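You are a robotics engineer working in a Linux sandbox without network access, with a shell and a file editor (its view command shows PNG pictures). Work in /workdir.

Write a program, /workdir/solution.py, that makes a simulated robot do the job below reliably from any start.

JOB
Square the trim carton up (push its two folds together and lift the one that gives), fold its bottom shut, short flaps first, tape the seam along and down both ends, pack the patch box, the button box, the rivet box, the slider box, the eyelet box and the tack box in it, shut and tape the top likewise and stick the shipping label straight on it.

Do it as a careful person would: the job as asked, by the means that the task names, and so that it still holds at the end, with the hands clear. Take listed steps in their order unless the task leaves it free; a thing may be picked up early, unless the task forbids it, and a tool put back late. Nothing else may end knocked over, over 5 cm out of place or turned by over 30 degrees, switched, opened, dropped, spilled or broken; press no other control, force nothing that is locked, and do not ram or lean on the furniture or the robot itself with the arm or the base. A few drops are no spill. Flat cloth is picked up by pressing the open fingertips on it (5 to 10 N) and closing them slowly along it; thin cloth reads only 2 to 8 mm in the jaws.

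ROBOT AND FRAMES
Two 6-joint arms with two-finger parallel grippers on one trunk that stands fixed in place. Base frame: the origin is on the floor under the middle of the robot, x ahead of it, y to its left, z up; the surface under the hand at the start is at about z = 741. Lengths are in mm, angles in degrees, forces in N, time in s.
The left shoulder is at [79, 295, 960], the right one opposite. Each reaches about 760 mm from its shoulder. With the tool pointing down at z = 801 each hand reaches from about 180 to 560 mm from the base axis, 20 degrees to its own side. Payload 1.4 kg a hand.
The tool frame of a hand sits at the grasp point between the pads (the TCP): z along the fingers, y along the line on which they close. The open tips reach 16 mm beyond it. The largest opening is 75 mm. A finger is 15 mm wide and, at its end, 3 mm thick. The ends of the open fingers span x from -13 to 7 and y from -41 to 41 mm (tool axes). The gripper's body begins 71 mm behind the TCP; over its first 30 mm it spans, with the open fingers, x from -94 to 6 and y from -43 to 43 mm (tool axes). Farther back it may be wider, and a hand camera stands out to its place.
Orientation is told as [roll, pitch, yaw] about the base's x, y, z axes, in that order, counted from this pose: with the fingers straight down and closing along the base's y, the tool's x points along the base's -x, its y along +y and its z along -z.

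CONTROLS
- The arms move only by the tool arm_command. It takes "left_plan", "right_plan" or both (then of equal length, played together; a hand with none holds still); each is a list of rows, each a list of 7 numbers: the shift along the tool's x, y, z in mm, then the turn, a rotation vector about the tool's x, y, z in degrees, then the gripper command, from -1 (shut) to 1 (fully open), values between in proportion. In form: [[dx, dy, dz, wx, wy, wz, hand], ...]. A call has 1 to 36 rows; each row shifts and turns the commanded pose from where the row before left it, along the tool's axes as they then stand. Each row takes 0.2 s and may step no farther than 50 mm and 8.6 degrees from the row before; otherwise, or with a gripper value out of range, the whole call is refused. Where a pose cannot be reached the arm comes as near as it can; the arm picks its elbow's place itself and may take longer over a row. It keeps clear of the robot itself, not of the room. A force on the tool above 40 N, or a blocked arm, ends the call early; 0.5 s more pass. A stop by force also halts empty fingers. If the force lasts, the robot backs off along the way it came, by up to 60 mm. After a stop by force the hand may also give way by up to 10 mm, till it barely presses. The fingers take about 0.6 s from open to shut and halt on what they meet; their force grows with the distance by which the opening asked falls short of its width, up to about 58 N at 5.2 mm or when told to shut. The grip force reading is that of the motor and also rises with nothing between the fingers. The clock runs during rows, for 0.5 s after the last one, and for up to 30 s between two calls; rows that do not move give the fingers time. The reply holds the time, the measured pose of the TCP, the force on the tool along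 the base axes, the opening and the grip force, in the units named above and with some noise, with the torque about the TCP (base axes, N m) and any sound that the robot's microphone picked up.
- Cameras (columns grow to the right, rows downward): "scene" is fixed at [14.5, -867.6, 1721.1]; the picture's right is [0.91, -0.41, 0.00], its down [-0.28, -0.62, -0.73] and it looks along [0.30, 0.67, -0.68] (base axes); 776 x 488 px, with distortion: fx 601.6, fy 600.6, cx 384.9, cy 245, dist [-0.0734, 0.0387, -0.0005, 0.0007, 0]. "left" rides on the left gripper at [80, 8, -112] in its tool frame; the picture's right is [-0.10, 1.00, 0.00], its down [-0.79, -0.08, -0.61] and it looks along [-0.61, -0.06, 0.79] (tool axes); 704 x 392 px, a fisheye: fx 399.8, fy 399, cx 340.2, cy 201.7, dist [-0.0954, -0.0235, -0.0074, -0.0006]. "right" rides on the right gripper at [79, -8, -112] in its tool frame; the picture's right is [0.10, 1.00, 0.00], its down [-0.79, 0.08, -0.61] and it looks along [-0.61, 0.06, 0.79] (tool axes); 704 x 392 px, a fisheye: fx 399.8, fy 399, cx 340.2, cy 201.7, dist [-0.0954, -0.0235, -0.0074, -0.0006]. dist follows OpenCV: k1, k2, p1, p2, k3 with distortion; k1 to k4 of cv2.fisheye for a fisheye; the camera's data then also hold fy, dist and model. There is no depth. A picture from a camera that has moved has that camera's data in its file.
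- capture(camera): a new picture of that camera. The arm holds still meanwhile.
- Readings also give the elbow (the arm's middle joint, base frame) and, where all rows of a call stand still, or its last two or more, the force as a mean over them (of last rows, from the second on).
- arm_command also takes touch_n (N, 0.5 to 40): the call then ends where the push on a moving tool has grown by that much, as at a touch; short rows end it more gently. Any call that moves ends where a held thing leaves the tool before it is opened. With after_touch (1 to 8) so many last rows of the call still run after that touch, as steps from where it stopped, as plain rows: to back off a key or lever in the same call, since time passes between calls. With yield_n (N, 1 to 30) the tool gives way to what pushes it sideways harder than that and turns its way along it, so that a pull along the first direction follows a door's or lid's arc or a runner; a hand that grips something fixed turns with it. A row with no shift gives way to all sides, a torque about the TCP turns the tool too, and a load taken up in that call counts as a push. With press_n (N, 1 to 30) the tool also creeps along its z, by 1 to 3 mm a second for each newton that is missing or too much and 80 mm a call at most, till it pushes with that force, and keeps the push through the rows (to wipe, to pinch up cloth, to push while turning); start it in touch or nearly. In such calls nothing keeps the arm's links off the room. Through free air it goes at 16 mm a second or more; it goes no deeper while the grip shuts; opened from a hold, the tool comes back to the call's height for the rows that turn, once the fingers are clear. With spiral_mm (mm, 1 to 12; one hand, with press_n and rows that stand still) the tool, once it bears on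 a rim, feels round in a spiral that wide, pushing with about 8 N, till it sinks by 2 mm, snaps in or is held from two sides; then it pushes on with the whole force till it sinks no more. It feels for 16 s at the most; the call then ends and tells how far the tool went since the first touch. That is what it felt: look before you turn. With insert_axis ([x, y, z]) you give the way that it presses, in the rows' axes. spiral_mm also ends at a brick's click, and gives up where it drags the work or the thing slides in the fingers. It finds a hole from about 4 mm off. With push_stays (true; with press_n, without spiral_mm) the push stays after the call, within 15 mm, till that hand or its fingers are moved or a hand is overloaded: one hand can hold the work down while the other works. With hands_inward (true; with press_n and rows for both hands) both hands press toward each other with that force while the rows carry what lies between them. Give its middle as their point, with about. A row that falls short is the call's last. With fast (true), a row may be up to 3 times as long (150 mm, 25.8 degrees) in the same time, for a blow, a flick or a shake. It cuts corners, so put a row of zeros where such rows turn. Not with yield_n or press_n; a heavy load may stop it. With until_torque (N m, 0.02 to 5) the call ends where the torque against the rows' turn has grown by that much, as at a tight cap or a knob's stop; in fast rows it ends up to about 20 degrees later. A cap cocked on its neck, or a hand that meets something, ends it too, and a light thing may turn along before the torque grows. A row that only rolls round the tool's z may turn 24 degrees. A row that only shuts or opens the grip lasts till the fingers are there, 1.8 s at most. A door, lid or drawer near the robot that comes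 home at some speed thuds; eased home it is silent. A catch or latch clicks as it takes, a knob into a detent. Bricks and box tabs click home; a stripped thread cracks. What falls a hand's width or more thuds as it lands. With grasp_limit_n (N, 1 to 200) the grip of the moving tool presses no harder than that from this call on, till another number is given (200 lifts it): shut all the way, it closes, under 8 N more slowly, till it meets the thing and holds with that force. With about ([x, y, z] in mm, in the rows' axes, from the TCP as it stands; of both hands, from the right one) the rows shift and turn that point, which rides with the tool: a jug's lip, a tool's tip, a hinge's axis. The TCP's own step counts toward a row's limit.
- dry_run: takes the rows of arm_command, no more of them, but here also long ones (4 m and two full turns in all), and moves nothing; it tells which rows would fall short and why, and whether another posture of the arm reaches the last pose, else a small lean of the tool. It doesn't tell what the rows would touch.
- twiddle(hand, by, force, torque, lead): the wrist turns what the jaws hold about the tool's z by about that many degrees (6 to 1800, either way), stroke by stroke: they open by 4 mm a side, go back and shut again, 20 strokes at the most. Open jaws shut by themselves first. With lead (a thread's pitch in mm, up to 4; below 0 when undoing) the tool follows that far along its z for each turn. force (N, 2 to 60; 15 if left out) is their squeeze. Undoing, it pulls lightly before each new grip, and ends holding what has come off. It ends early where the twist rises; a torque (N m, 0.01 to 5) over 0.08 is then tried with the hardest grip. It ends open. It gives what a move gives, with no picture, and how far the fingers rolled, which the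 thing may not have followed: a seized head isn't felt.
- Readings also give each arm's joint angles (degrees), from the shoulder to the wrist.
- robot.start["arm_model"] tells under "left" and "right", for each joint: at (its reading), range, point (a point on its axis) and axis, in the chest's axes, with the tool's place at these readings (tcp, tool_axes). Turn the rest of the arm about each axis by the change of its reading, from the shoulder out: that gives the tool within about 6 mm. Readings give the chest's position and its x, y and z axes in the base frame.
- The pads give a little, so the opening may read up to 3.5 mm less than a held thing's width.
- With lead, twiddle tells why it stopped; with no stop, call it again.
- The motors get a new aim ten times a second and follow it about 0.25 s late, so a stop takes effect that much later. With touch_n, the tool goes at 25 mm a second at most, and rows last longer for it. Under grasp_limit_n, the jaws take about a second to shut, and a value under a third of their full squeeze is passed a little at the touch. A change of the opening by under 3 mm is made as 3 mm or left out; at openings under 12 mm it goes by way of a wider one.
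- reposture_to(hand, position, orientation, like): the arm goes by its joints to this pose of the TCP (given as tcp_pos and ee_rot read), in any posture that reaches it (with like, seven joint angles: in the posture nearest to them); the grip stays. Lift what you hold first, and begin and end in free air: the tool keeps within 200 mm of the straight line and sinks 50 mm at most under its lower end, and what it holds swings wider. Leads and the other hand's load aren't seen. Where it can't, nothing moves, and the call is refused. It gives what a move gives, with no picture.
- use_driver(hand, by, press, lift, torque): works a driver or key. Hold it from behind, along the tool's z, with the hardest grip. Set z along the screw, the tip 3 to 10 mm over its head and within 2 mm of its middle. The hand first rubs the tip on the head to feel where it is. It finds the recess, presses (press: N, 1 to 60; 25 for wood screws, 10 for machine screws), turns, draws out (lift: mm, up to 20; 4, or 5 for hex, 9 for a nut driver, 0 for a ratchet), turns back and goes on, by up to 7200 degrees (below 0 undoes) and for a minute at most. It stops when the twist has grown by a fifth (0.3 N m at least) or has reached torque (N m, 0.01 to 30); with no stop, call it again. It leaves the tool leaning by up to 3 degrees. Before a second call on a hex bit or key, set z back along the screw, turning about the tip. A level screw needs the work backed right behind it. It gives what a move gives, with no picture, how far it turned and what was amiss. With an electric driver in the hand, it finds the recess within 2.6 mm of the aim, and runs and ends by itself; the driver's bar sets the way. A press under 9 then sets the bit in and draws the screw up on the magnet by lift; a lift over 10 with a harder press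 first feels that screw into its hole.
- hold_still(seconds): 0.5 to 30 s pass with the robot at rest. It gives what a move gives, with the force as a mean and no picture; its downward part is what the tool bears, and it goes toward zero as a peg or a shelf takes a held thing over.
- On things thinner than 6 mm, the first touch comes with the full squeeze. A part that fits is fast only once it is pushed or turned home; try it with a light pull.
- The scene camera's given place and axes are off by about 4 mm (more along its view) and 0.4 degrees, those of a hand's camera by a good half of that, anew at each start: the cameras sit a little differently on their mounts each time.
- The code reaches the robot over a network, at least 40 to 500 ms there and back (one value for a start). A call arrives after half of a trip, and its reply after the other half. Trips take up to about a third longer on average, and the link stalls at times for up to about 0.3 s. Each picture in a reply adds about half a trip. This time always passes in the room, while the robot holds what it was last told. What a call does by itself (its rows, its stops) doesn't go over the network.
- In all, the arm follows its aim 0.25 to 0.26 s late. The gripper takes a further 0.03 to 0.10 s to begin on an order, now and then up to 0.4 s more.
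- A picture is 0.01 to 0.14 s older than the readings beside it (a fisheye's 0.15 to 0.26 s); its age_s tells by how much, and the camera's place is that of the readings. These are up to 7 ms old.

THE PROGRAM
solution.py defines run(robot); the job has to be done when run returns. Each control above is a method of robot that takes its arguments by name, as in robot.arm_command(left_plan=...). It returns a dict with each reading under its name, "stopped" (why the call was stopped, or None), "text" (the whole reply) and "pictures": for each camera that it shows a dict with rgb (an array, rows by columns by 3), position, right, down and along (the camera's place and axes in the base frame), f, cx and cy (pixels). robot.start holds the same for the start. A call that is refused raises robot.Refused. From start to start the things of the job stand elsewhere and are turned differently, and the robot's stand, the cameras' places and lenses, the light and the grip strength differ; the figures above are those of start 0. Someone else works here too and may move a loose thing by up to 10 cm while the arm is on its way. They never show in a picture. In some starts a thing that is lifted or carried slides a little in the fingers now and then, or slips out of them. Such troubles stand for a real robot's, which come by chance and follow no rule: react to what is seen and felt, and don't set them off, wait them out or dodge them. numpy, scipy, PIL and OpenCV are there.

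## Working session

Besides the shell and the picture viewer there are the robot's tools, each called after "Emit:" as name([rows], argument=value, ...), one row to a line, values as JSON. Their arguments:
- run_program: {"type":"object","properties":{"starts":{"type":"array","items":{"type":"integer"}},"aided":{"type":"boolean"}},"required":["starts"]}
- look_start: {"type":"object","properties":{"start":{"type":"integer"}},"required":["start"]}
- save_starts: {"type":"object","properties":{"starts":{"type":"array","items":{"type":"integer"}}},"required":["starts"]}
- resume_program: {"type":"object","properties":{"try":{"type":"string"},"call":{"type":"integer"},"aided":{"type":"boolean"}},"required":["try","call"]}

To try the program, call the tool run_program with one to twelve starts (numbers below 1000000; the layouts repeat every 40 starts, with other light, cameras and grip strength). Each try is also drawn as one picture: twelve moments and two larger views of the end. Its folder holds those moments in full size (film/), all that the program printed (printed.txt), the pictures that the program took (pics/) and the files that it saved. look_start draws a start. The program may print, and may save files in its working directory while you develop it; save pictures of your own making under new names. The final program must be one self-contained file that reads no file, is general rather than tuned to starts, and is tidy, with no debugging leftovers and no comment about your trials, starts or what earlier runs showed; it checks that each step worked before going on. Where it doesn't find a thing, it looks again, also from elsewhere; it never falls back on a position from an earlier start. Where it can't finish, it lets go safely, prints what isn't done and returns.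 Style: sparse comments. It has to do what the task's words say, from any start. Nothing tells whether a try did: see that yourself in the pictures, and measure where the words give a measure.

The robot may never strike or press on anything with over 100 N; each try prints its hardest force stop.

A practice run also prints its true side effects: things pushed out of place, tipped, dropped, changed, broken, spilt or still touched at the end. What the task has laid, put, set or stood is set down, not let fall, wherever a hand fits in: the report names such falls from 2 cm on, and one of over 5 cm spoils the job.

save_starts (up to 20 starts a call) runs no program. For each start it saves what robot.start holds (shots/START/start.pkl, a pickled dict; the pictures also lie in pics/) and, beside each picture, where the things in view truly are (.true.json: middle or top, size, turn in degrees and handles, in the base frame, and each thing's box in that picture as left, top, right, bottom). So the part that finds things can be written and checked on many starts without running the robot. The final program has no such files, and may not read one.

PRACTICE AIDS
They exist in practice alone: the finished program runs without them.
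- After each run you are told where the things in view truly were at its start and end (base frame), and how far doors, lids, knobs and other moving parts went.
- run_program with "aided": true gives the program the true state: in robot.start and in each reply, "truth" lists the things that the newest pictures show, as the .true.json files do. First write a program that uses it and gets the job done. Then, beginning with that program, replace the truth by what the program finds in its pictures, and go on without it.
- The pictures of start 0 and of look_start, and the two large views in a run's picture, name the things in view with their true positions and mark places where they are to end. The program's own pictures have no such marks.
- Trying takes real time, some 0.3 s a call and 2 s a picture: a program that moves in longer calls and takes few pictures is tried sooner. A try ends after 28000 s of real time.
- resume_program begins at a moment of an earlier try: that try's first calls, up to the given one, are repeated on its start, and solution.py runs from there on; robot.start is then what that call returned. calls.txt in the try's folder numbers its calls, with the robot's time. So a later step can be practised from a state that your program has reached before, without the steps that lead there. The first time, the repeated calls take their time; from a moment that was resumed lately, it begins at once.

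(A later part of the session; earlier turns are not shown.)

```bash
cd /workdir && W=200 N=20 ./sm.sh 090 | grep -v WARN
```

```text
-- 090_start10: == 20 press the label down: call 710, t=1455 (real 65)
#37 TROUBLE the eyelet box is not where it was make_room>clear_work_area>shift_one>pick>grasp>see_box:1900
  STOP #218 stopped in row 2 (right hand): the held thing left the tool
-- 090_start12: == 16 fold the long top flaps: call 647, t=1242 (real 91)
#50 TROUBLE the slider box is not where it was make_room>clear_work_area>shift_one>pick>grasp>see_box:1900
  STOP #141 stopped in row 3 (left hand): the held thing left the tool
#141 TROUBLE a held thing slipped out of the fingers make_room>clear_work_area>shift_one>pick>go>play:391
  KEY #665 heard snap, rip
  KEY #675 heard snap, rip
  SHORT #677 right row 6 (row 6: the arm would meet the other arm; short by 5.0 mm and 1.0 degrees)
#677 TROUBLE an arm was stopped tape>run_tape>roll>go>play:393
  KEY #680 heard snap, rip
  STOP #683 stopped in row 2 (right hand): the force on the tool passed its limit at 43 N 
  STOP #712 stopped in row 3 (right hand): the force on the tool passed its limit at 42 N 
#712 TROUBLE an arm was stopped tape>ready_gun>move_gun>take_gun>reach>go>play:393
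  STOP #741 stopped in row 3 (right hand): the force on the tool passed its limit at 43 N 
#741 TROUBLE an arm was stopped tape>ready_gun>move_gun>take_gun>reach>go>play:393
  STOP #770 stopped in row 3 (right hand): the force on the tool passed its limit at 42 N 
-- 090_start13: == 20 press the label down: call 692, t=1421 (real 61)
  KEY #593 heard rip, snap, rip
-- 090_start14: == 20 press the label down: call 705, t=1394 (real 57)
#455 TROUBLE the tack box is not where it was pack>shift_one>leave_box>see_box:1900
  KEY #606 heard rip, snap, rip
-- 090_start18: == 20 press the label down: call 735, t=1444 (real 63)
  STOP #175 stopped in row 1 (right hand): the held thing left the tool
  STOP #382 stopped in row 3 (left hand): the held thing left the tool
#382 TROUBLE a held thing slipped out of the fingers pack>pick>go>play:391
  STOP #573 stopped in row 5 (right hand): the held thing left the tool
#573 TROUBLE a held thing slipped out of the fingers tape>run_tape>travel>play:391
  KEY #635 heard rip, snap, rip
  KEY #636 heard snap, rip
-- 090_start2: == 20 press the label down: call 751, t=1598 (real 66)
  STOP #148 stopped in row 4 (right hand): the held thing left the tool
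#148 TROUBLE a held thing slipped out of the fingers ready_gun>move_gun>take_gun>go>play:391
  STOP #207 stopped in row 2 (right hand): the held thing left the tool
#367 TROUBLE the patch box is not where it was pack>pick>grasp>see_box:1900
-- 090_start4: == 20 press the label down: call 752, t=1568 (real 60)
-- 090_start57: == 20 press the label down: call 809, t=1764 (real 67)
#300 TROUBLE the tape does not hold along the seam and down both ends tape:1868
#319 TROUBLE a pose is out of reach tape>run_tape>gun>bend:355
  KEY #709 heard snap, rip, snap, rip
-- 090_start8: == 0 look the table over: call 30, t=44 (real 184)
#33 TROUBLE the button box is not where it was make_room>clear_work_area>shift_one>pick>grasp>see_box:1900
  SHORT #59 right row 3 (row 3: the arm would meet the robot's body; short by 8.0 mm and 0.0 degrees)
#59 TROUBLE an arm was stopped make_room>clear_work_area>shift_one>pick>grasp>reach>go>play:393
  SHORT #87 right row 3 (row 3: the arm would meet the robot's body; short by 8.0 mm and 0.0 degrees)
#87 TROUBLE an arm was stopped make_room>clear_work_area>shift_one>pick>grasp>reach>go>play:393
  SHORT #113 right row 3 (row 3: the arm would meet the robot's body; short by 10.0 mm and 0.0 degrees)
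#113 TROUBLE an arm was stopped make_room>clear_work_area>shift_one>pick>grasp>reach>go>play:393
  SHORT #139 right row 3 (row 3: the arm would meet the robot's body; short by 11.0 mm and 0.0 degrees)
#139 TROUBLE an arm was stopped make_room>clear_work_area>shift_one>pick>grasp>reach>go>play:393
  SHORT #167 right row 3 (row 3: the arm would meet the robot's body; short by 8.0 mm and 0.0 degrees)
#167 TROUBLE an arm was stopped make_room>clear_work_area>shift_one>pick>grasp>reach>go>play:393
  SHORT #195 right row 3 (row 3: the arm would meet the robot's body; short by 6.0 mm and 0.0 degrees)
#195 TROUBLE an arm was stopped make_room>clear_work_area>shift_one>pick>grasp>reach>go>play:393
FAILED #195 make room for the carton: an arm was stopped
-- 090_start9: == 20 press the label down: call 760, t=1550 (real 62)
  STOP #41 stopped in row 3 (left hand): the held thing left the tool
#41 TROUBLE a held thing slipped out of the fingers make_room>clear_work_area>shift_one>pick>go>play:391
  STOP #72 stopped in row 10 (left hand): the held thing left the tool
#72 TROUBLE a held thing slipped out of the fingers make_room>clear_work_area>shift_one>travel>play:391
#123 TROUBLE the rivet box is not where it was make_room>clear_work_area>shift_one>pick>grasp>see_box:1900
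  KEY #660 heard rip, snap, rip
  KEY #661 heard snap, rip
```

```bash
cd /workdir && ls && wc -l src/* && cat sm.sh lg.sh allmock.sh report.sh final.py
```

```text
allmock.sh
base.py
bot0.py
c1.py
c2.py
c3.py
c4.py
c5.py
c6.py
c7.py
c8.py
c9.py
crop.py
dev.py
dev2.py
devlib.py
final.py
geo.py
h1.py
h2.py
k10.py
k11.py
k12.py
k13.py
k14.py
k15.py
k16.py
k17.py
k18.py
k19.py
k20.py
k21.py
k22.py
k23.py
k24.py
k25.py
k26.py
k27.py
k28.py
k29.py
k9.py
last.sh
lastpic.sh
lg.sh
mk.py
mont.py
old
pics
r1.py
report.sh
runs
shots
sm.sh
solution.py
src
start0
stubs.py
t1.py
t2.py
t3.py
tmp
vw.py
   203 src/a_math.py
   325 src/b_arms.py
   108 src/b_shapes.py
    69 src/c_calib.py
   459 src/d_see.py
   186 src/e_grips.py
   379 src/f_job.py
   140 src/g_tape.py
   204 src/h_boxes.py
    82 src/i_label.py
    41 src/z_run.py
  2196 total
#!/bin/bash
# sm.sh run [starts]: trouble lines
for d in runs/$1_start${2:-*}; do echo "-- ${d#runs/}: $(grep '^== ' $d/log.txt | tail -1 | cut -c1-60)"; grep -E "STOP|FAILED|SHORT|KEY|TROUBLE|CRASH|WARN" $d/log.txt | grep -v "heard snap$" | grep -v "heard rip, snap$" | sed 's/; the commanded pose.*//; s/(the readings are.*//; s/:[0-9]*>/>/g' | cut -c1-${W:-170} | head -${N:-12}; done
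#!/bin/bash
# lg.sh run start from-regex [to-regex]
sed -n "/$3/,/${4:-zzzz}/p" /workdir/runs/$1_start$2/log.txt | sed 's/ fl 0,0,0,0|0,0,0,0//' | cut -c1-${W:-150}
#!/bin/bash
# allmock.sh "starts"
for s in $1; do echo $s; done | xargs -P 2 -I{} sh -c 'V=1 DRY=1 S={} OMP_NUM_THREADS=1 OPENBLAS_NUM_THREADS=1 python3 mk.py t1.py > tmp/mock_{}.txt 2>&1'
#!/bin/bash
for s in $1; do f=tmp/mock_$s.txt; echo "-- $s: $(grep -E 'mock ok|Failed|Error' $f | tail -1) $(grep -E ', in [a-z_]+$' $f | sed 's/.*in //' | tail -n +4 | tr '\n' '>') sh$(grep -c ' shift ' $f) $(grep 'flat carton' $f | sed 's/.*to //') $(grep "clamp \[" $f | sed 's/.*\(\[.*\]\).*/\1/' | tr -d '.\n')"; grep '^!' $f | grep -v -E "${3:-zzz}" | head -${2:-3} | cut -c1-120; done
"""Builds the tidy solution.py from src/."""
import glob, re, ast, sys
src = "".join(open(f).read() for f in sorted(glob.glob("/workdir/src/*.py")))
src = "".join(l for l in src.splitlines(True) if not re.match(r"\s+note\(", l))
tree = ast.parse(src)
words = re.findall(r"[A-Za-z_]\w*", src)
names = [n.name for n in ast.walk(tree) if isinstance(n, (ast.FunctionDef, ast.ClassDef))] + [n.id for n in ast.walk(tree) if isinstance(n, ast.Name) and isinstance(n.ctx, ast.Store)] + [n.attr for n in ast.walk(tree) if isinstance(n, ast.Attribute) and isinstance(n.ctx, ast.Store)] + [a.asname or a.name for n in ast.walk(tree) if isinstance(n, (ast.Import, ast.ImportFrom)) for a in n.names]
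print("unused:", sorted({n for n in names if words.count(n) < 2}), "dev:", [w for w in ("note", "REC", "I", "truth", "open", "pickle") if re.search(r"\b%s[(.\"]" % w, src)])
print(src.count("\n"), "lines; longest", max(map(len, src.splitlines())))
open(sys.argv[1] if len(sys.argv) > 1 else "/workdir/solution.py", "w").write(src)
```

```bash
cd /workdir && cat src/a_math.py src/b_arms.py
```

```text
import itertools
import math
import re
from contextlib import contextmanager, suppress
from functools import partial

import cv2
import numpy as np
from scipy.optimize import least_squares
from scipy.spatial.distance import cdist
from scipy.spatial.transform import Rotation as Rot

R_DOWN = np.diag([-1.0, 1.0, -1.0])
EX, EY, EZ = np.eye(3)
SIDES = ("left", "right")
OTHER = {"left": "right", "right": "left"}
SIGN = {"left": 1, "right": -1}
TABLE = 741.0
OPEN, SHUT = 1.0, -1.0


class Failed(Exception):
    pass


def cos(deg):
    return math.cos(math.radians(deg))


def sin(deg):
    return math.sin(math.radians(deg))


def norm(v):
    return float(np.linalg.norm(v))


def V(*a):
    return np.array(a, float)


def unit(v):
    v = np.asarray(v, float)
    return v / np.linalg.norm(v)


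def turn(axis, deg):
    return Rot.from_rotvec(unit(axis) * math.radians(deg)).as_matrix()


def rz(deg):
    return turn(EZ, deg)


def rpy(r, p, y):
    return Rot.from_euler("xyz", [r, p, y], degrees=True).as_matrix() @ R_DOWN


def to_rpy(R):
    return Rot.from_matrix(R @ R_DOWN.T).as_euler("xyz", degrees=True)


def rotvec(R):
    return np.degrees(Rot.from_matrix(R).as_rotvec())


def from_rotvec(w):
    return Rot.from_rotvec(np.radians(w)).as_matrix()


def axes(z, x):
    """Tool orientation with fingers along z and the camera side toward x."""
    z = unit(z)
    x = unit(np.asarray(x, float) - z * np.dot(x, z))
    return np.column_stack([x, np.cross(z, x), z])


def wrap(a, period=360.0):
    return (a + period / 2) % period - period / 2


class Kin:
    """Forward and inverse kinematics of one arm, base frame."""
    J = [0, 1, 3, 4, 5, 6]

    def __init__(self, model, chest):
        self.at = np.array(model["at"])[self.J]
        self.lim = np.array(model["range"])[self.J]
        self.pt = np.array(model["point"])[self.J] + chest
        self.ax = np.array([unit(model["axis"][j]) for j in self.J])
        self.tcp = np.array(model["tcp"]) + chest
        self.R0 = Rot.from_matrix(np.array(model["tool_axes"]).T).as_matrix()
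        self.K = [np.array([[0, -a[2], a[1]], [a[2], 0, -a[0]], [-a[1], a[0], 0]]) for a in self.ax]
        self.base = np.zeros(3)
        self.sign = np.sign(self.pt[0, 1])

    def chain(self, q):
        R, t = np.eye(3), self.base
        pts, axs = [], []
        for i in range(6):
            pts.append(R @ self.pt[i] + t)
            axs.append(R @ self.ax[i])
            a = math.radians(q[i] - self.at[i])
            Ri = np.eye(3) + math.sin(a) * self.K[i] + (1 - math.cos(a)) * self.K[i] @ self.K[i]
            t = t + R @ (self.pt[i] - Ri @ self.pt[i])
            R = R @ Ri
        return R @ self.tcp + t, R @ self.R0, np.array(pts), np.array(axs)

    def jac(self, q):
        p, R, pts, axs = self.chain(q)
        return p, R, np.vstack([np.cross(axs, p - pts).T, axs.T])

    def rough(self, p, R):
        """The elbow-up joint angles in closed form, whatever the joints' limits; None if the pose is too far."""
        x, y, z = p + R @ V(-43.7, 0, -166.5) - self.base - V(*self.pt[0, :2], self.pt[1, 2])
        forward, sideways = V(x, y, 0) / math.hypot(x, y), V(-y, x, 0) / math.hypot(x, y)
        pitch = math.atan2(R[:, 2] @ forward, R[2, 2]) % (2 * math.pi)
        x, z = math.hypot(x, y) - 20 - 73.9 * math.sin(pitch), z - 73.9 * math.cos(pitch)
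        bend = (x * x + z * z - 264.05 ** 2 - 252.2 ** 2) / (2 * 264.05 * 252.2)
        if abs(bend) > 0.999:
            return None
        bend = math.acos(bend)
        shoulder = math.atan2(x, z) - math.atan2(252.2 * math.sin(bend), 264.05 + 252.2 * math.cos(bend))
        axis = EZ * math.sin(pitch) - forward * math.cos(pitch)
        q = np.degrees([-self.sign * math.atan2(forward[1], forward[0]), shoulder, bend, pitch - shoulder - bend,
                        math.acos(np.clip(-self.sign * R[:, 2] @ sideways, -1, 1)), self.sign * math.atan2(-R[:, 1] @ axis, -R[:, 0] @ axis)])
        return wrap(q + V(0, 0, 13.74, -13.74, 0, 0))

    def ik(self, p, R, q, n=40):
        q = np.array(q, float)
        W = V(1, 1, 1, 200, 200, 200)
        for _ in range(n):
            pc, Rc, J = self.jac(q)
            e = np.r_[p - pc, Rot.from_matrix(R @ Rc.T).as_rotvec()] * W
            if np.abs(e).max() < 0.05:
                break
            J = J * W[:, None]
            dq = np.degrees(np.linalg.solve(J.T @ J + 50 * np.eye(6), J.T @ e))
            q = np.clip(q + dq * min(1, 25 / np.abs(dq).max()), self.lim[:, 0], self.lim[:, 1])
        return q, float(np.linalg.norm(e))

    def sag(self, q):
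        """How far the links and gears give under their own weight, in degrees a joint."""
        p, R, pts, axs = self.chain(q)
        masses = ((1.3, (pts[1] + pts[2]) / 2), (1.0, (pts[2] + pts[3]) / 2), (0.45, (pts[3] + pts[4]) / 2), (0.35, pts[5]),
                  (0.7, p + R @ V(-35, 0, -90)))
        torque = np.zeros(6)
        for j, (mass, at) in enumerate(masses, 2):
            arm = at - pts[:j]
            torque[:j] += (axs[:j, 1] * arm[:, 0] - axs[:j, 0] * arm[:, 1]) * mass * 0.00981
        return V(0, 0.07, 0, 0.34, 0.55, 0) * torque + V(0, -0.08, 0.13, 0.13, 0.1, 0) * np.tanh(torque / 0.05)

    def margin(self, q):
        return float(np.minimum(q - self.lim[:, 0], self.lim[:, 1] - q).min())


class Cam:
    """One picture with its camera model; R's columns are right, down, along."""

    def __init__(self, pic):
        self.rgb = np.asarray(pic["rgb"])
        self.p = np.array(pic["position"], float)
        self.R = Rot.from_matrix(np.column_stack([pic["right"], pic["down"], pic["along"]])).as_matrix()
        self.f = V(pic["f"], pic.get("fy", pic["f"]))
        self.c = V(pic["cx"], pic["cy"])
        self.k = np.array(pic["dist"], float)
        self.fish = pic["model"] == "fisheye"
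        self.h, self.w = self.rgb.shape[:2]

    def local(self, X):
        k = self.k
        if self.fish:
            r = np.hypot(X[..., 0], X[..., 1]) + 1e-9
            t = np.arctan2(r, X[..., 2])
            t2 = np.minimum(t, 1.25) ** 2
            d = t * (1 + t2 * (k[0] + t2 * (k[1] + t2 * (k[2] + t2 * k[3]))))
            return X[..., :2] * (d / r)[..., None] * self.f + self.c
        z = np.maximum(X[..., 2], 1.0)
        x, y = X[..., 0] / z, X[..., 1] / z
        r2 = np.minimum(x * x + y * y, 1.5)
        s = 1 + r2 * (k[0] + r2 * (k[1] + r2 * k[4]))
        u = x * s + 2 * k[2] * x * y + k[3] * (r2 + 2 * x * x)
        v = y * s + k[2] * (r2 + 2 * y * y) + 2 * k[3] * x * y
        return np.stack([u, v], -1) * self.f + self.c

    def project(self, P):
        return self.local((np.asarray(P, float) - self.p) @ self.R)

    def rays(self, uv):
        uv = np.asarray(uv, float)
        K = np.array([[self.f[0], 0, self.c[0]], [0, self.f[1], self.c[1]], [0, 0, 1]])
        fn = cv2.fisheye.undistortPoints if self.fish else cv2.undistortPoints
        xy = fn(uv.reshape(-1, 1, 2), K, self.k).reshape(uv.shape)
        d = np.concatenate([xy, np.ones(xy.shape[:-1] + (1,))], -1) @ self.R.T
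        return d / np.linalg.norm(d, axis=-1, keepdims=True)

    def hit(self, uv, z):
        d = self.rays(uv)
        return self.p + d * ((z - self.p[2]) / d[..., 2])[..., None]

    def sample(self, P, img=None):
        uv = self.project(P).astype(np.float32)
        return cv2.remap(self.rgb if img is None else img, uv[..., 0], uv[..., 1], cv2.INTER_LINEAR)


# ---------------------------------------------------------------- arms

STIFFNESS = V(80, 80, 80, 10, 10, 10) * 1000
FRICTION = V(0.6, 1.0, 1.0, 0.25, 0.15, 0.15) * 1000
SLACK = V(0.25, 0.62, 0.2, 0.2, 0.25, 0.25)
PLAY = V(-0.45, -0.05, -0.03, -0.06, -0.03, -0.14)
PARK = V(-60, 10, 85, 60, 90, 0)
TIP = V(-3, 0, 16)


def block(centre, half, R=np.eye(3)):
    return np.asarray(centre, float), R, np.asarray(half, float)


def back(pose, by, *grip):
    return (pose[0] - pose[1][:, 2] * by, pose[1], *grip)


def raised(pose, by):
    return (pose[0] + EZ * by, *pose[1:])


def opening(width):
    return min(OPEN, width / 37.5 - 1)


def hand_spheres(width):
    """Rows of x, y, z and radius that cover the hand, in its tool frame."""
    S = []
    for z in (13, -3, -20, -38, -57):
        thick = 1.5 + (16 - z) * 0.155
        for x in np.linspace(6 - thick * 1.3, -10 - (16 - z) * 0.93, 2 + (16 - z) // 22):
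            S += [(x, s * (width / 2 + thick), z, thick) for s in (1, -1)]
    S += [(x, y, -86, 16) for x in np.linspace(-80, -8, 4) for y in (-29, 0, 29)]
    S += [(-44, 0, z, 42) for z in (-130, -165)]
    S += [(25, 0, -110, 12), (50, 0, -115, 12), (87, 0, -121, 34)]
    return np.array(S, float)


class Arms:
    """Moves the arms in true coordinates; a pose is (position, rotation[, grip])."""

    def __init__(self, robot):
        self.robot = robot
        self.last = robot.start
        chest = np.array(robot.start["chest position"])
        self.nominal, self.kin = ({s: Kin(robot.start["arm_model"][s], chest) for s in SIDES} for _ in range(2))
        self.sent = {s: self.reading(s) for s in SIDES}
        self.grip = {s: opening(self.width(s)) for s in SIDES}
        self.slack = {s: np.zeros(6) for s in SIDES}
        self.holds, self.load, self.weight, self.gain = {}, {}, {}, {}
        for s in SIDES:
            self.release(s)
        self.room = {"table": [block((700, 0, TABLE - 100), (560, 1500, 100))],
                     "fixed": [block((42, 0, 765), (123, 430, 100)), block((960, 0, 1000), (100, 900, 300)), block((-48, 0, 1200), (45, 45, 400))]}
        self.correct({s: np.zeros(15) for s in SIDES})

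    @contextmanager
    def supposing(self, grip, *without):
        """For planning: the fingers stand at grip, and some things don't count as obstacles."""
        room, grips = self.room, self.grip
        self.room, self.grip = {name: group for name, group in room.items() if name not in without}, dict.fromkeys(SIDES, grip)
        try:
            yield
        finally:
            self.room, self.grip = room, grips

    def correct(self, errors):
        self.error = errors
        for s, e in errors.items():
            self.kin[s].base, self.kin[s].lim = e[6:9], self.nominal[s].lim + e[:6, None] + V(2, -2)
        self.cmd = {s: self.kin[s].chain(self.aim(s))[:2] for s in SIDES}

    def reading(self, s):
        return np.array(self.last[s + "_tcp_pos"], float), rpy(*self.last[s + "_ee_rot"])

    def width(self, s):
        return self.last[s + "_grip_width"]

    def motors(self, s, pose):
        return self.nominal[s].ik(*pose, np.array(self.last[s + "_joint angles"])[Kin.J])[0]

    def droop(self, s, q):
        """How far the motors give under what the hand carries."""
        weight, point = self.weight[s]
        return np.degrees(-weight * self.lever(s, q, point)[2] / STIFFNESS) if weight else 0.0

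    def true(self, s, motors):
        q = motors + self.error[s][:6]
        return q + self.kin[s].sag(q)

    def aim(self, s):
        q = self.true(s, self.motors(s, self.sent[s]))
        return q + self.droop(s, q)

    def q(self, s):
        motors = self.motors(s, self.reading(s))
        return self.true(s, motors) + PLAY * (self.motors(s, self.sent[s]) - motors)

    def pose(self, s):
        return self.kin[s].chain(self.q(s))[:2]

    def point(self, s, point):
        p, R = self.pose(s)
        return p + R @ point

    def solve(self, s, p, R):
        """Joint angles for a pose, or None."""
        q = self.kin[s].rough(p, R)
        if q is None or self.kin[s].margin(q) < -0.5:
            return None
        q, miss = self.kin[s].ik(p, R, q)
        return q if miss < 0.5 else None

    def first_in_reach(self, s, *poses):
        return next((pose for pose in poses if self.solve(s, *pose) is not None), poses[-1])

    def ease(self, s, poses, floor=-99):
        """The least room, in the joints and around the arm, along a row of poses; gives up at floor."""
        qs = [self.kin[s].rough(*pose[:2]) for pose in poses]
        least = min(-99 if q is None else min(self.kin[s].margin(q), q[2] - 22) for q in qs)
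        for q in qs:
            if least > floor:
                least = min(least, 2 * self.clearance({OTHER[s]: PARK, s: q}, [s]))
        return least

    def easiest(self, s, options, enough=99):
        """Of (choice, poses) pairs, the room and the choice of the first with enough room, else of the one with most."""
        best = -99, None
        for choice, poses in options:
            room = self.ease(s, poses, best[0]) if best[0] < enough else -99
            if room > best[0]:
                best = room, choice
        return best

    def lever(self, s, q, point):
        _, R, J = self.kin[s].jac(q)
        return J[:3] + np.cross(J[3:].T, R @ point).T

    def force(self, s, point):
        """The force that the hand exerts at a point of the tool, from how far the joints lag."""
        q = self.true(s, self.motors(s, self.reading(s)))
        torque = STIFFNESS * np.radians(self.aim(s) - q)
        return np.linalg.lstsq(self.lever(s, q, point).T / FRICTION[:, None], torque / FRICTION, rcond=None)[0]

    def bend(self, s, pose, force, point):
        """The command that brings the soft arm to a pose while it exerts a force there."""
        q = self.solve(s, pose[0], pose[1])
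        if q is None:
            raise Failed("a pose is out of reach")
        kin = self.kin[s]
        q = np.clip(q + np.degrees(self.lever(s, q, point).T @ force / STIFFNESS), kin.lim[:, 0] + 1, kin.lim[:, 1] - 1)
        return (*kin.chain(q)[:2], *pose[2:])

    def play(self, paths, **options):
        """Sends one row for each pose."""
        orders = {s: [] for s in paths}
        for s, path in paths.items():
            q = self.aim(s)
            for p, R, _ in path:
                before, (q, miss) = q, self.kin[s].ik(p, R, q)
                if miss > 1.5:
                    raise Failed("a pose is out of reach")
                self.slack[s] = np.clip(self.slack[s] + q - before, -SLACK, SLACK)
                orders[s].append(self.nominal[s].chain(q - self.error[s][:6] - self.kin[s].sag(q) - self.droop(s, q))[:2])
        first = 0
        while first < max(map(len, paths.values())):
            plans = {s + "_plan": [] for s in paths}
            for s, path in paths.items():
                for (p, R), (*pose, grip) in zip(orders[s][first:first + 36], path[first:first + 36]):
                    p0, R0 = self.sent[s]
                    row = np.r_[R0.T @ (p - p0), rotvec(R0.T @ R)]
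                    row *= min(1, 49.5 / (norm(row[:3]) + 1e-9), 8.5 / (norm(row[3:]) + 1e-9)) * (norm(row) > 0.2)
                    plans[s + "_plan"].append([*row.tolist(), float(np.clip(grip, SHUT, OPEN))])
                    self.sent[s] = p0 + R0 @ row[:3], R0 @ from_rotvec(row[3:])
                    self.cmd[s], self.grip[s] = tuple(pose), grip
            self.last = self.robot.arm_command(**plans, **options)
            stopped = self.last["stopped"] or ("held back" if "would meet" in self.last["text"] else "")
            if stopped:
                self.sent.update({s: self.reading(s) for s in SIDES if s in paths or s in stopped})
                self.correct(self.error)
            slipped = re.search(r"row (\d+) \((\w+) hand\): the held thing left", stopped)
            for s, width in self.holds.items():
                if width is not None and (self.width(s) < width - 7 or slipped and slipped[2] == s):
                    self.release(s)
                    raise Failed("a held thing slipped out of the fingers")
            if stopped and not slipped:
                raise Failed("an arm was stopped")
            first += max(int(slipped[1]) - 1, 0) if slipped else 36

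    def release(self, s):
        self.holds[s], self.load[s], self.weight[s] = None, np.zeros((0, 4)), (0.0, np.zeros(3))

    def go(self, step=30, rows=1, **options):
        """Straight lines through the poses given under left and right, in step with each other."""
        ways = {s: options.pop(s) for s in SIDES if s in options}
        ways = {s: w if isinstance(w, list) else [w] for s, w in ways.items()}
        at = {s: (*self.cmd[s], self.grip[s]) for s in ways}
        paths = {s: [] for s in ways}
        for k in range(max(map(len, ways.values()))):
            to = {s: (*w[min(k, len(w) - 1)], at[s][2])[:3] for s, w in ways.items()}
            spin = {s: rotvec(at[s][1].T @ to[s][1]) for s in ways}
            n = max([rows] + [math.ceil(max(norm(to[s][0] - at[s][0]) / step, norm(spin[s]) / min(8, step / 2))) for s in ways])
            for s in ways:
                paths[s] += [(at[s][0] + (to[s][0] - at[s][0]) * i / n, at[s][1] @ from_rotvec(spin[s] * i / n), to[s][2])
                             for i in range(1, n + 1)]
            at = to
        self.play(paths, **options)

    def reach(self, s, pose, tries=1, step=15, tolerance=1.5):
        """Goes straight to a pose, making up for each joint's lag and friction; returns by how much it was missed."""
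        goal = self.solve(s, pose[0], pose[1])
        if goal is None:
            raise Failed("a pose is out of reach")
        for _ in range(tries):
            way = goal - self.q(s)
            lead = (SLACK * np.clip(way / 0.3, -1, 1) - self.slack[s]) * (way * self.slack[s] < 0.5 * SLACK * np.abs(way)) * (np.abs(way) > 0.12)
            order = goal + np.clip(self.aim(s) - self.q(s) + 0.8 * lead, -3, 3)
            self.go(step=step, rows=2, **{s: (*self.kin[s].chain(order)[:2], *pose[2:])})
            miss = self.pose(s)[0] - pose[0]
            if norm(miss) < tolerance:
                break
        return miss

    def jaws(self, s, grip, **options):
        self.go(rows=3, **{s: (*self.cmd[s], grip)}, **options)
        return self.width(s)

    def spheres(self, s, q):
        p, R, joints, axs = self.kin[s].chain(q)
        hand = np.vstack([hand_spheres(37.5 * (self.grip[s] + 1)), self.load[s]])
        links = np.vstack([joints[4] + axs[4] * 22, (joints[3] + joints[4]) / 2, np.linspace(joints[3], joints[2], 7),
                           np.linspace(joints[2], joints[1], 5)[1:], [joints[0] + EZ * z for z in (-10, -70)]])
        return np.vstack([hand[:, :3] @ R.T + p, links]), np.r_[hand[:, 3], np.full(len(links), 38)]

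    def clearance(self, qs, moving):
        boxes = [b for group in self.room.values() for b in group]
        centre, turned, half = (np.array(a) for a in zip(*boxes))
        body = {s: self.spheres(s, q) for s, q in qs.items()}
        (P, r), (Q, t) = body["left"], body["right"]
        least = (cdist(P, Q) - r[:, None] - t).min() - 20
        for s in moving:
            P, r = body[s]
            outside = np.abs(np.einsum("bpi,bij->bpj", P[:-2] - centre[:, None], turned)) - half[:, None]
            least = min(least, (np.linalg.norm(np.maximum(outside, 0), axis=2) - r[:-2]).min(),
                        (cdist(P[:-13], P[-6:]) - r[:-13, None] - r[-6:]).min())
        return least

    def route(self, goals, margin, tries):
        """A smooth curve in joint space that keeps clear of the room and the other arm."""
        now = {s: self.aim(s) for s in SIDES}
        ends = [self.clearance(now, goals), self.clearance({**now, **goals}, goals)]
        if ends[1] < 0:
            return None
        rng = np.random.default_rng(0)
        for attempt in range(tries):
            spread = V(22, 14, 22, 35, 35, 30) * min(1.5, attempt / 30)
            knots = {s: np.array([now[s], *np.clip([now[s] + (q - now[s]) * f + rng.normal(size=6) * spread for f in (1 / 3, 2 / 3)],
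                                                  self.kin[s].lim[:, 0] + 4, self.kin[s].lim[:, 1] - 4), q]) for s, q in goals.items()}

            def curve(t, knots=knots):
                return {s: V((1 - t) ** 3, 3 * t * (1 - t) ** 2, 3 * t * t * (1 - t), t ** 3) @ k for s, k in knots.items()}

            if all(self.clearance({**now, **curve(t)}, goals) >= min(margin, ends[0] - 3 + 100 * t, ends[1] - 3 + 100 * (1 - t))
                   for t in (np.arange(1, 37) * 17 % 37) / 37):
                return curve
        return None

    def travel(self, speed=1.0, margin=28, grip=None, still=0, **targets):
        """Moves through free air to poses or joint angles; a new grip is taken on the way."""
        goals = {s: t if isinstance(t, np.ndarray) else self.solve(s, t[0], t[1]) for s, t in targets.items()}
        if any(q is None for q in goals.values()):
            raise Failed("a pose is out of reach")
        grips = {s: self.grip[s] if grip is None else grip[s] if isinstance(grip, dict) else grip for s in goals}
        self.grip.update({s: max(self.grip[s], g) for s, g in grips.items()})
        curve = self.route(goals, margin, 150 if len(goals) > 1 else 500)
        if curve is None and len(goals) > 1:
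            for s, q in goals.items():
                self.travel(speed, margin, grips[s], still, **{s: q})
            return
        if curve is None:
            self.go(rows=3, **{s: (*self.cmd[s], grips[s]) for s in goals})
            curve = self.route(goals, margin / 2, 500)
        if curve is None:
            raise Failed("no free way for the arm")
        fine = np.linspace(0, 1, 41)
        poses = [[self.kin[s].chain(q)[:2] for s, q in curve(t).items()] for t in fine]
        length = np.cumsum([0] + [1e-6 + max(max(norm(b[0] - a[0]) / 44, norm(rotvec(a[1].T @ b[1])) / 7.5) for a, b in zip(*pair))
                                  for pair in zip(poses, poses[1:])])
        pace = np.ones(math.ceil(length[-1] / speed) + 1)
        pace[[0, -1]] = 0.5
        times = np.r_[np.interp(np.cumsum(pace) / pace.sum() * length[-1], length, fine), np.ones(still)]
        self.play({s: [(*self.kin[s].chain(curve(t)[s])[:2], grips[s]) for t in times] for s in goals})
        # The summed-up rows drift from the robot's own aim; free air shows by how much.
        for s in goals:
            if not self.weight[s][0]:
                summed = self.motors(s, self.sent[s])
                drift = self.motors(s, self.reading(s)) + self.slack[s] - summed
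                note("WARN drift %s %s" % (s, drift) if np.abs(drift).max() > 1.5 else "")
                self.sent[s] = self.nominal[s].chain(summed + drift * (1 if np.abs(drift).max() > 2 else 0.2))[:2]
        self.correct(self.error)

    def picture(self, camera):
        reply = self.robot.capture(camera=camera)
        self.last = {**self.last, **reply}
        cam = Cam(reply["pictures"][camera])
        if camera in SIDES:
            p, R = self.reading(camera)
            cam.side, cam.joints, cam.gain = camera, self.q(camera) - self.error[camera][:6], self.gain.get(camera)
            cam.mount = R.T @ (cam.p - p), R.T @ cam.R
            cam.p, cam.R = camera_pose(self.nominal[camera], cam, self.error[camera])
        cam.robot = np.vstack([np.column_stack(self.spheres(s, self.q(s))) for s in SIDES if s != camera])
        return cam

    def gaze(self, s, eye, at, spin=0):
        """Joint angles that put a hand camera at eye, with the point at above the fingertips in its picture."""
        R = turn(at - eye, spin) @ axes(at - eye, EZ * (at - eye)[2]) @ turn(EY, 22)
        return self.solve(s, eye - R @ V(80, 8 * SIGN[s], -112), R)


def camera_pose(kin, cam, error):
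    p, R = kin.chain(cam.joints + error[:6])[:2]
    return p + error[6:9] + R @ (cam.mount[0] + error[9:12]), R @ from_rotvec(error[12:]) @ cam.mount[1]
```

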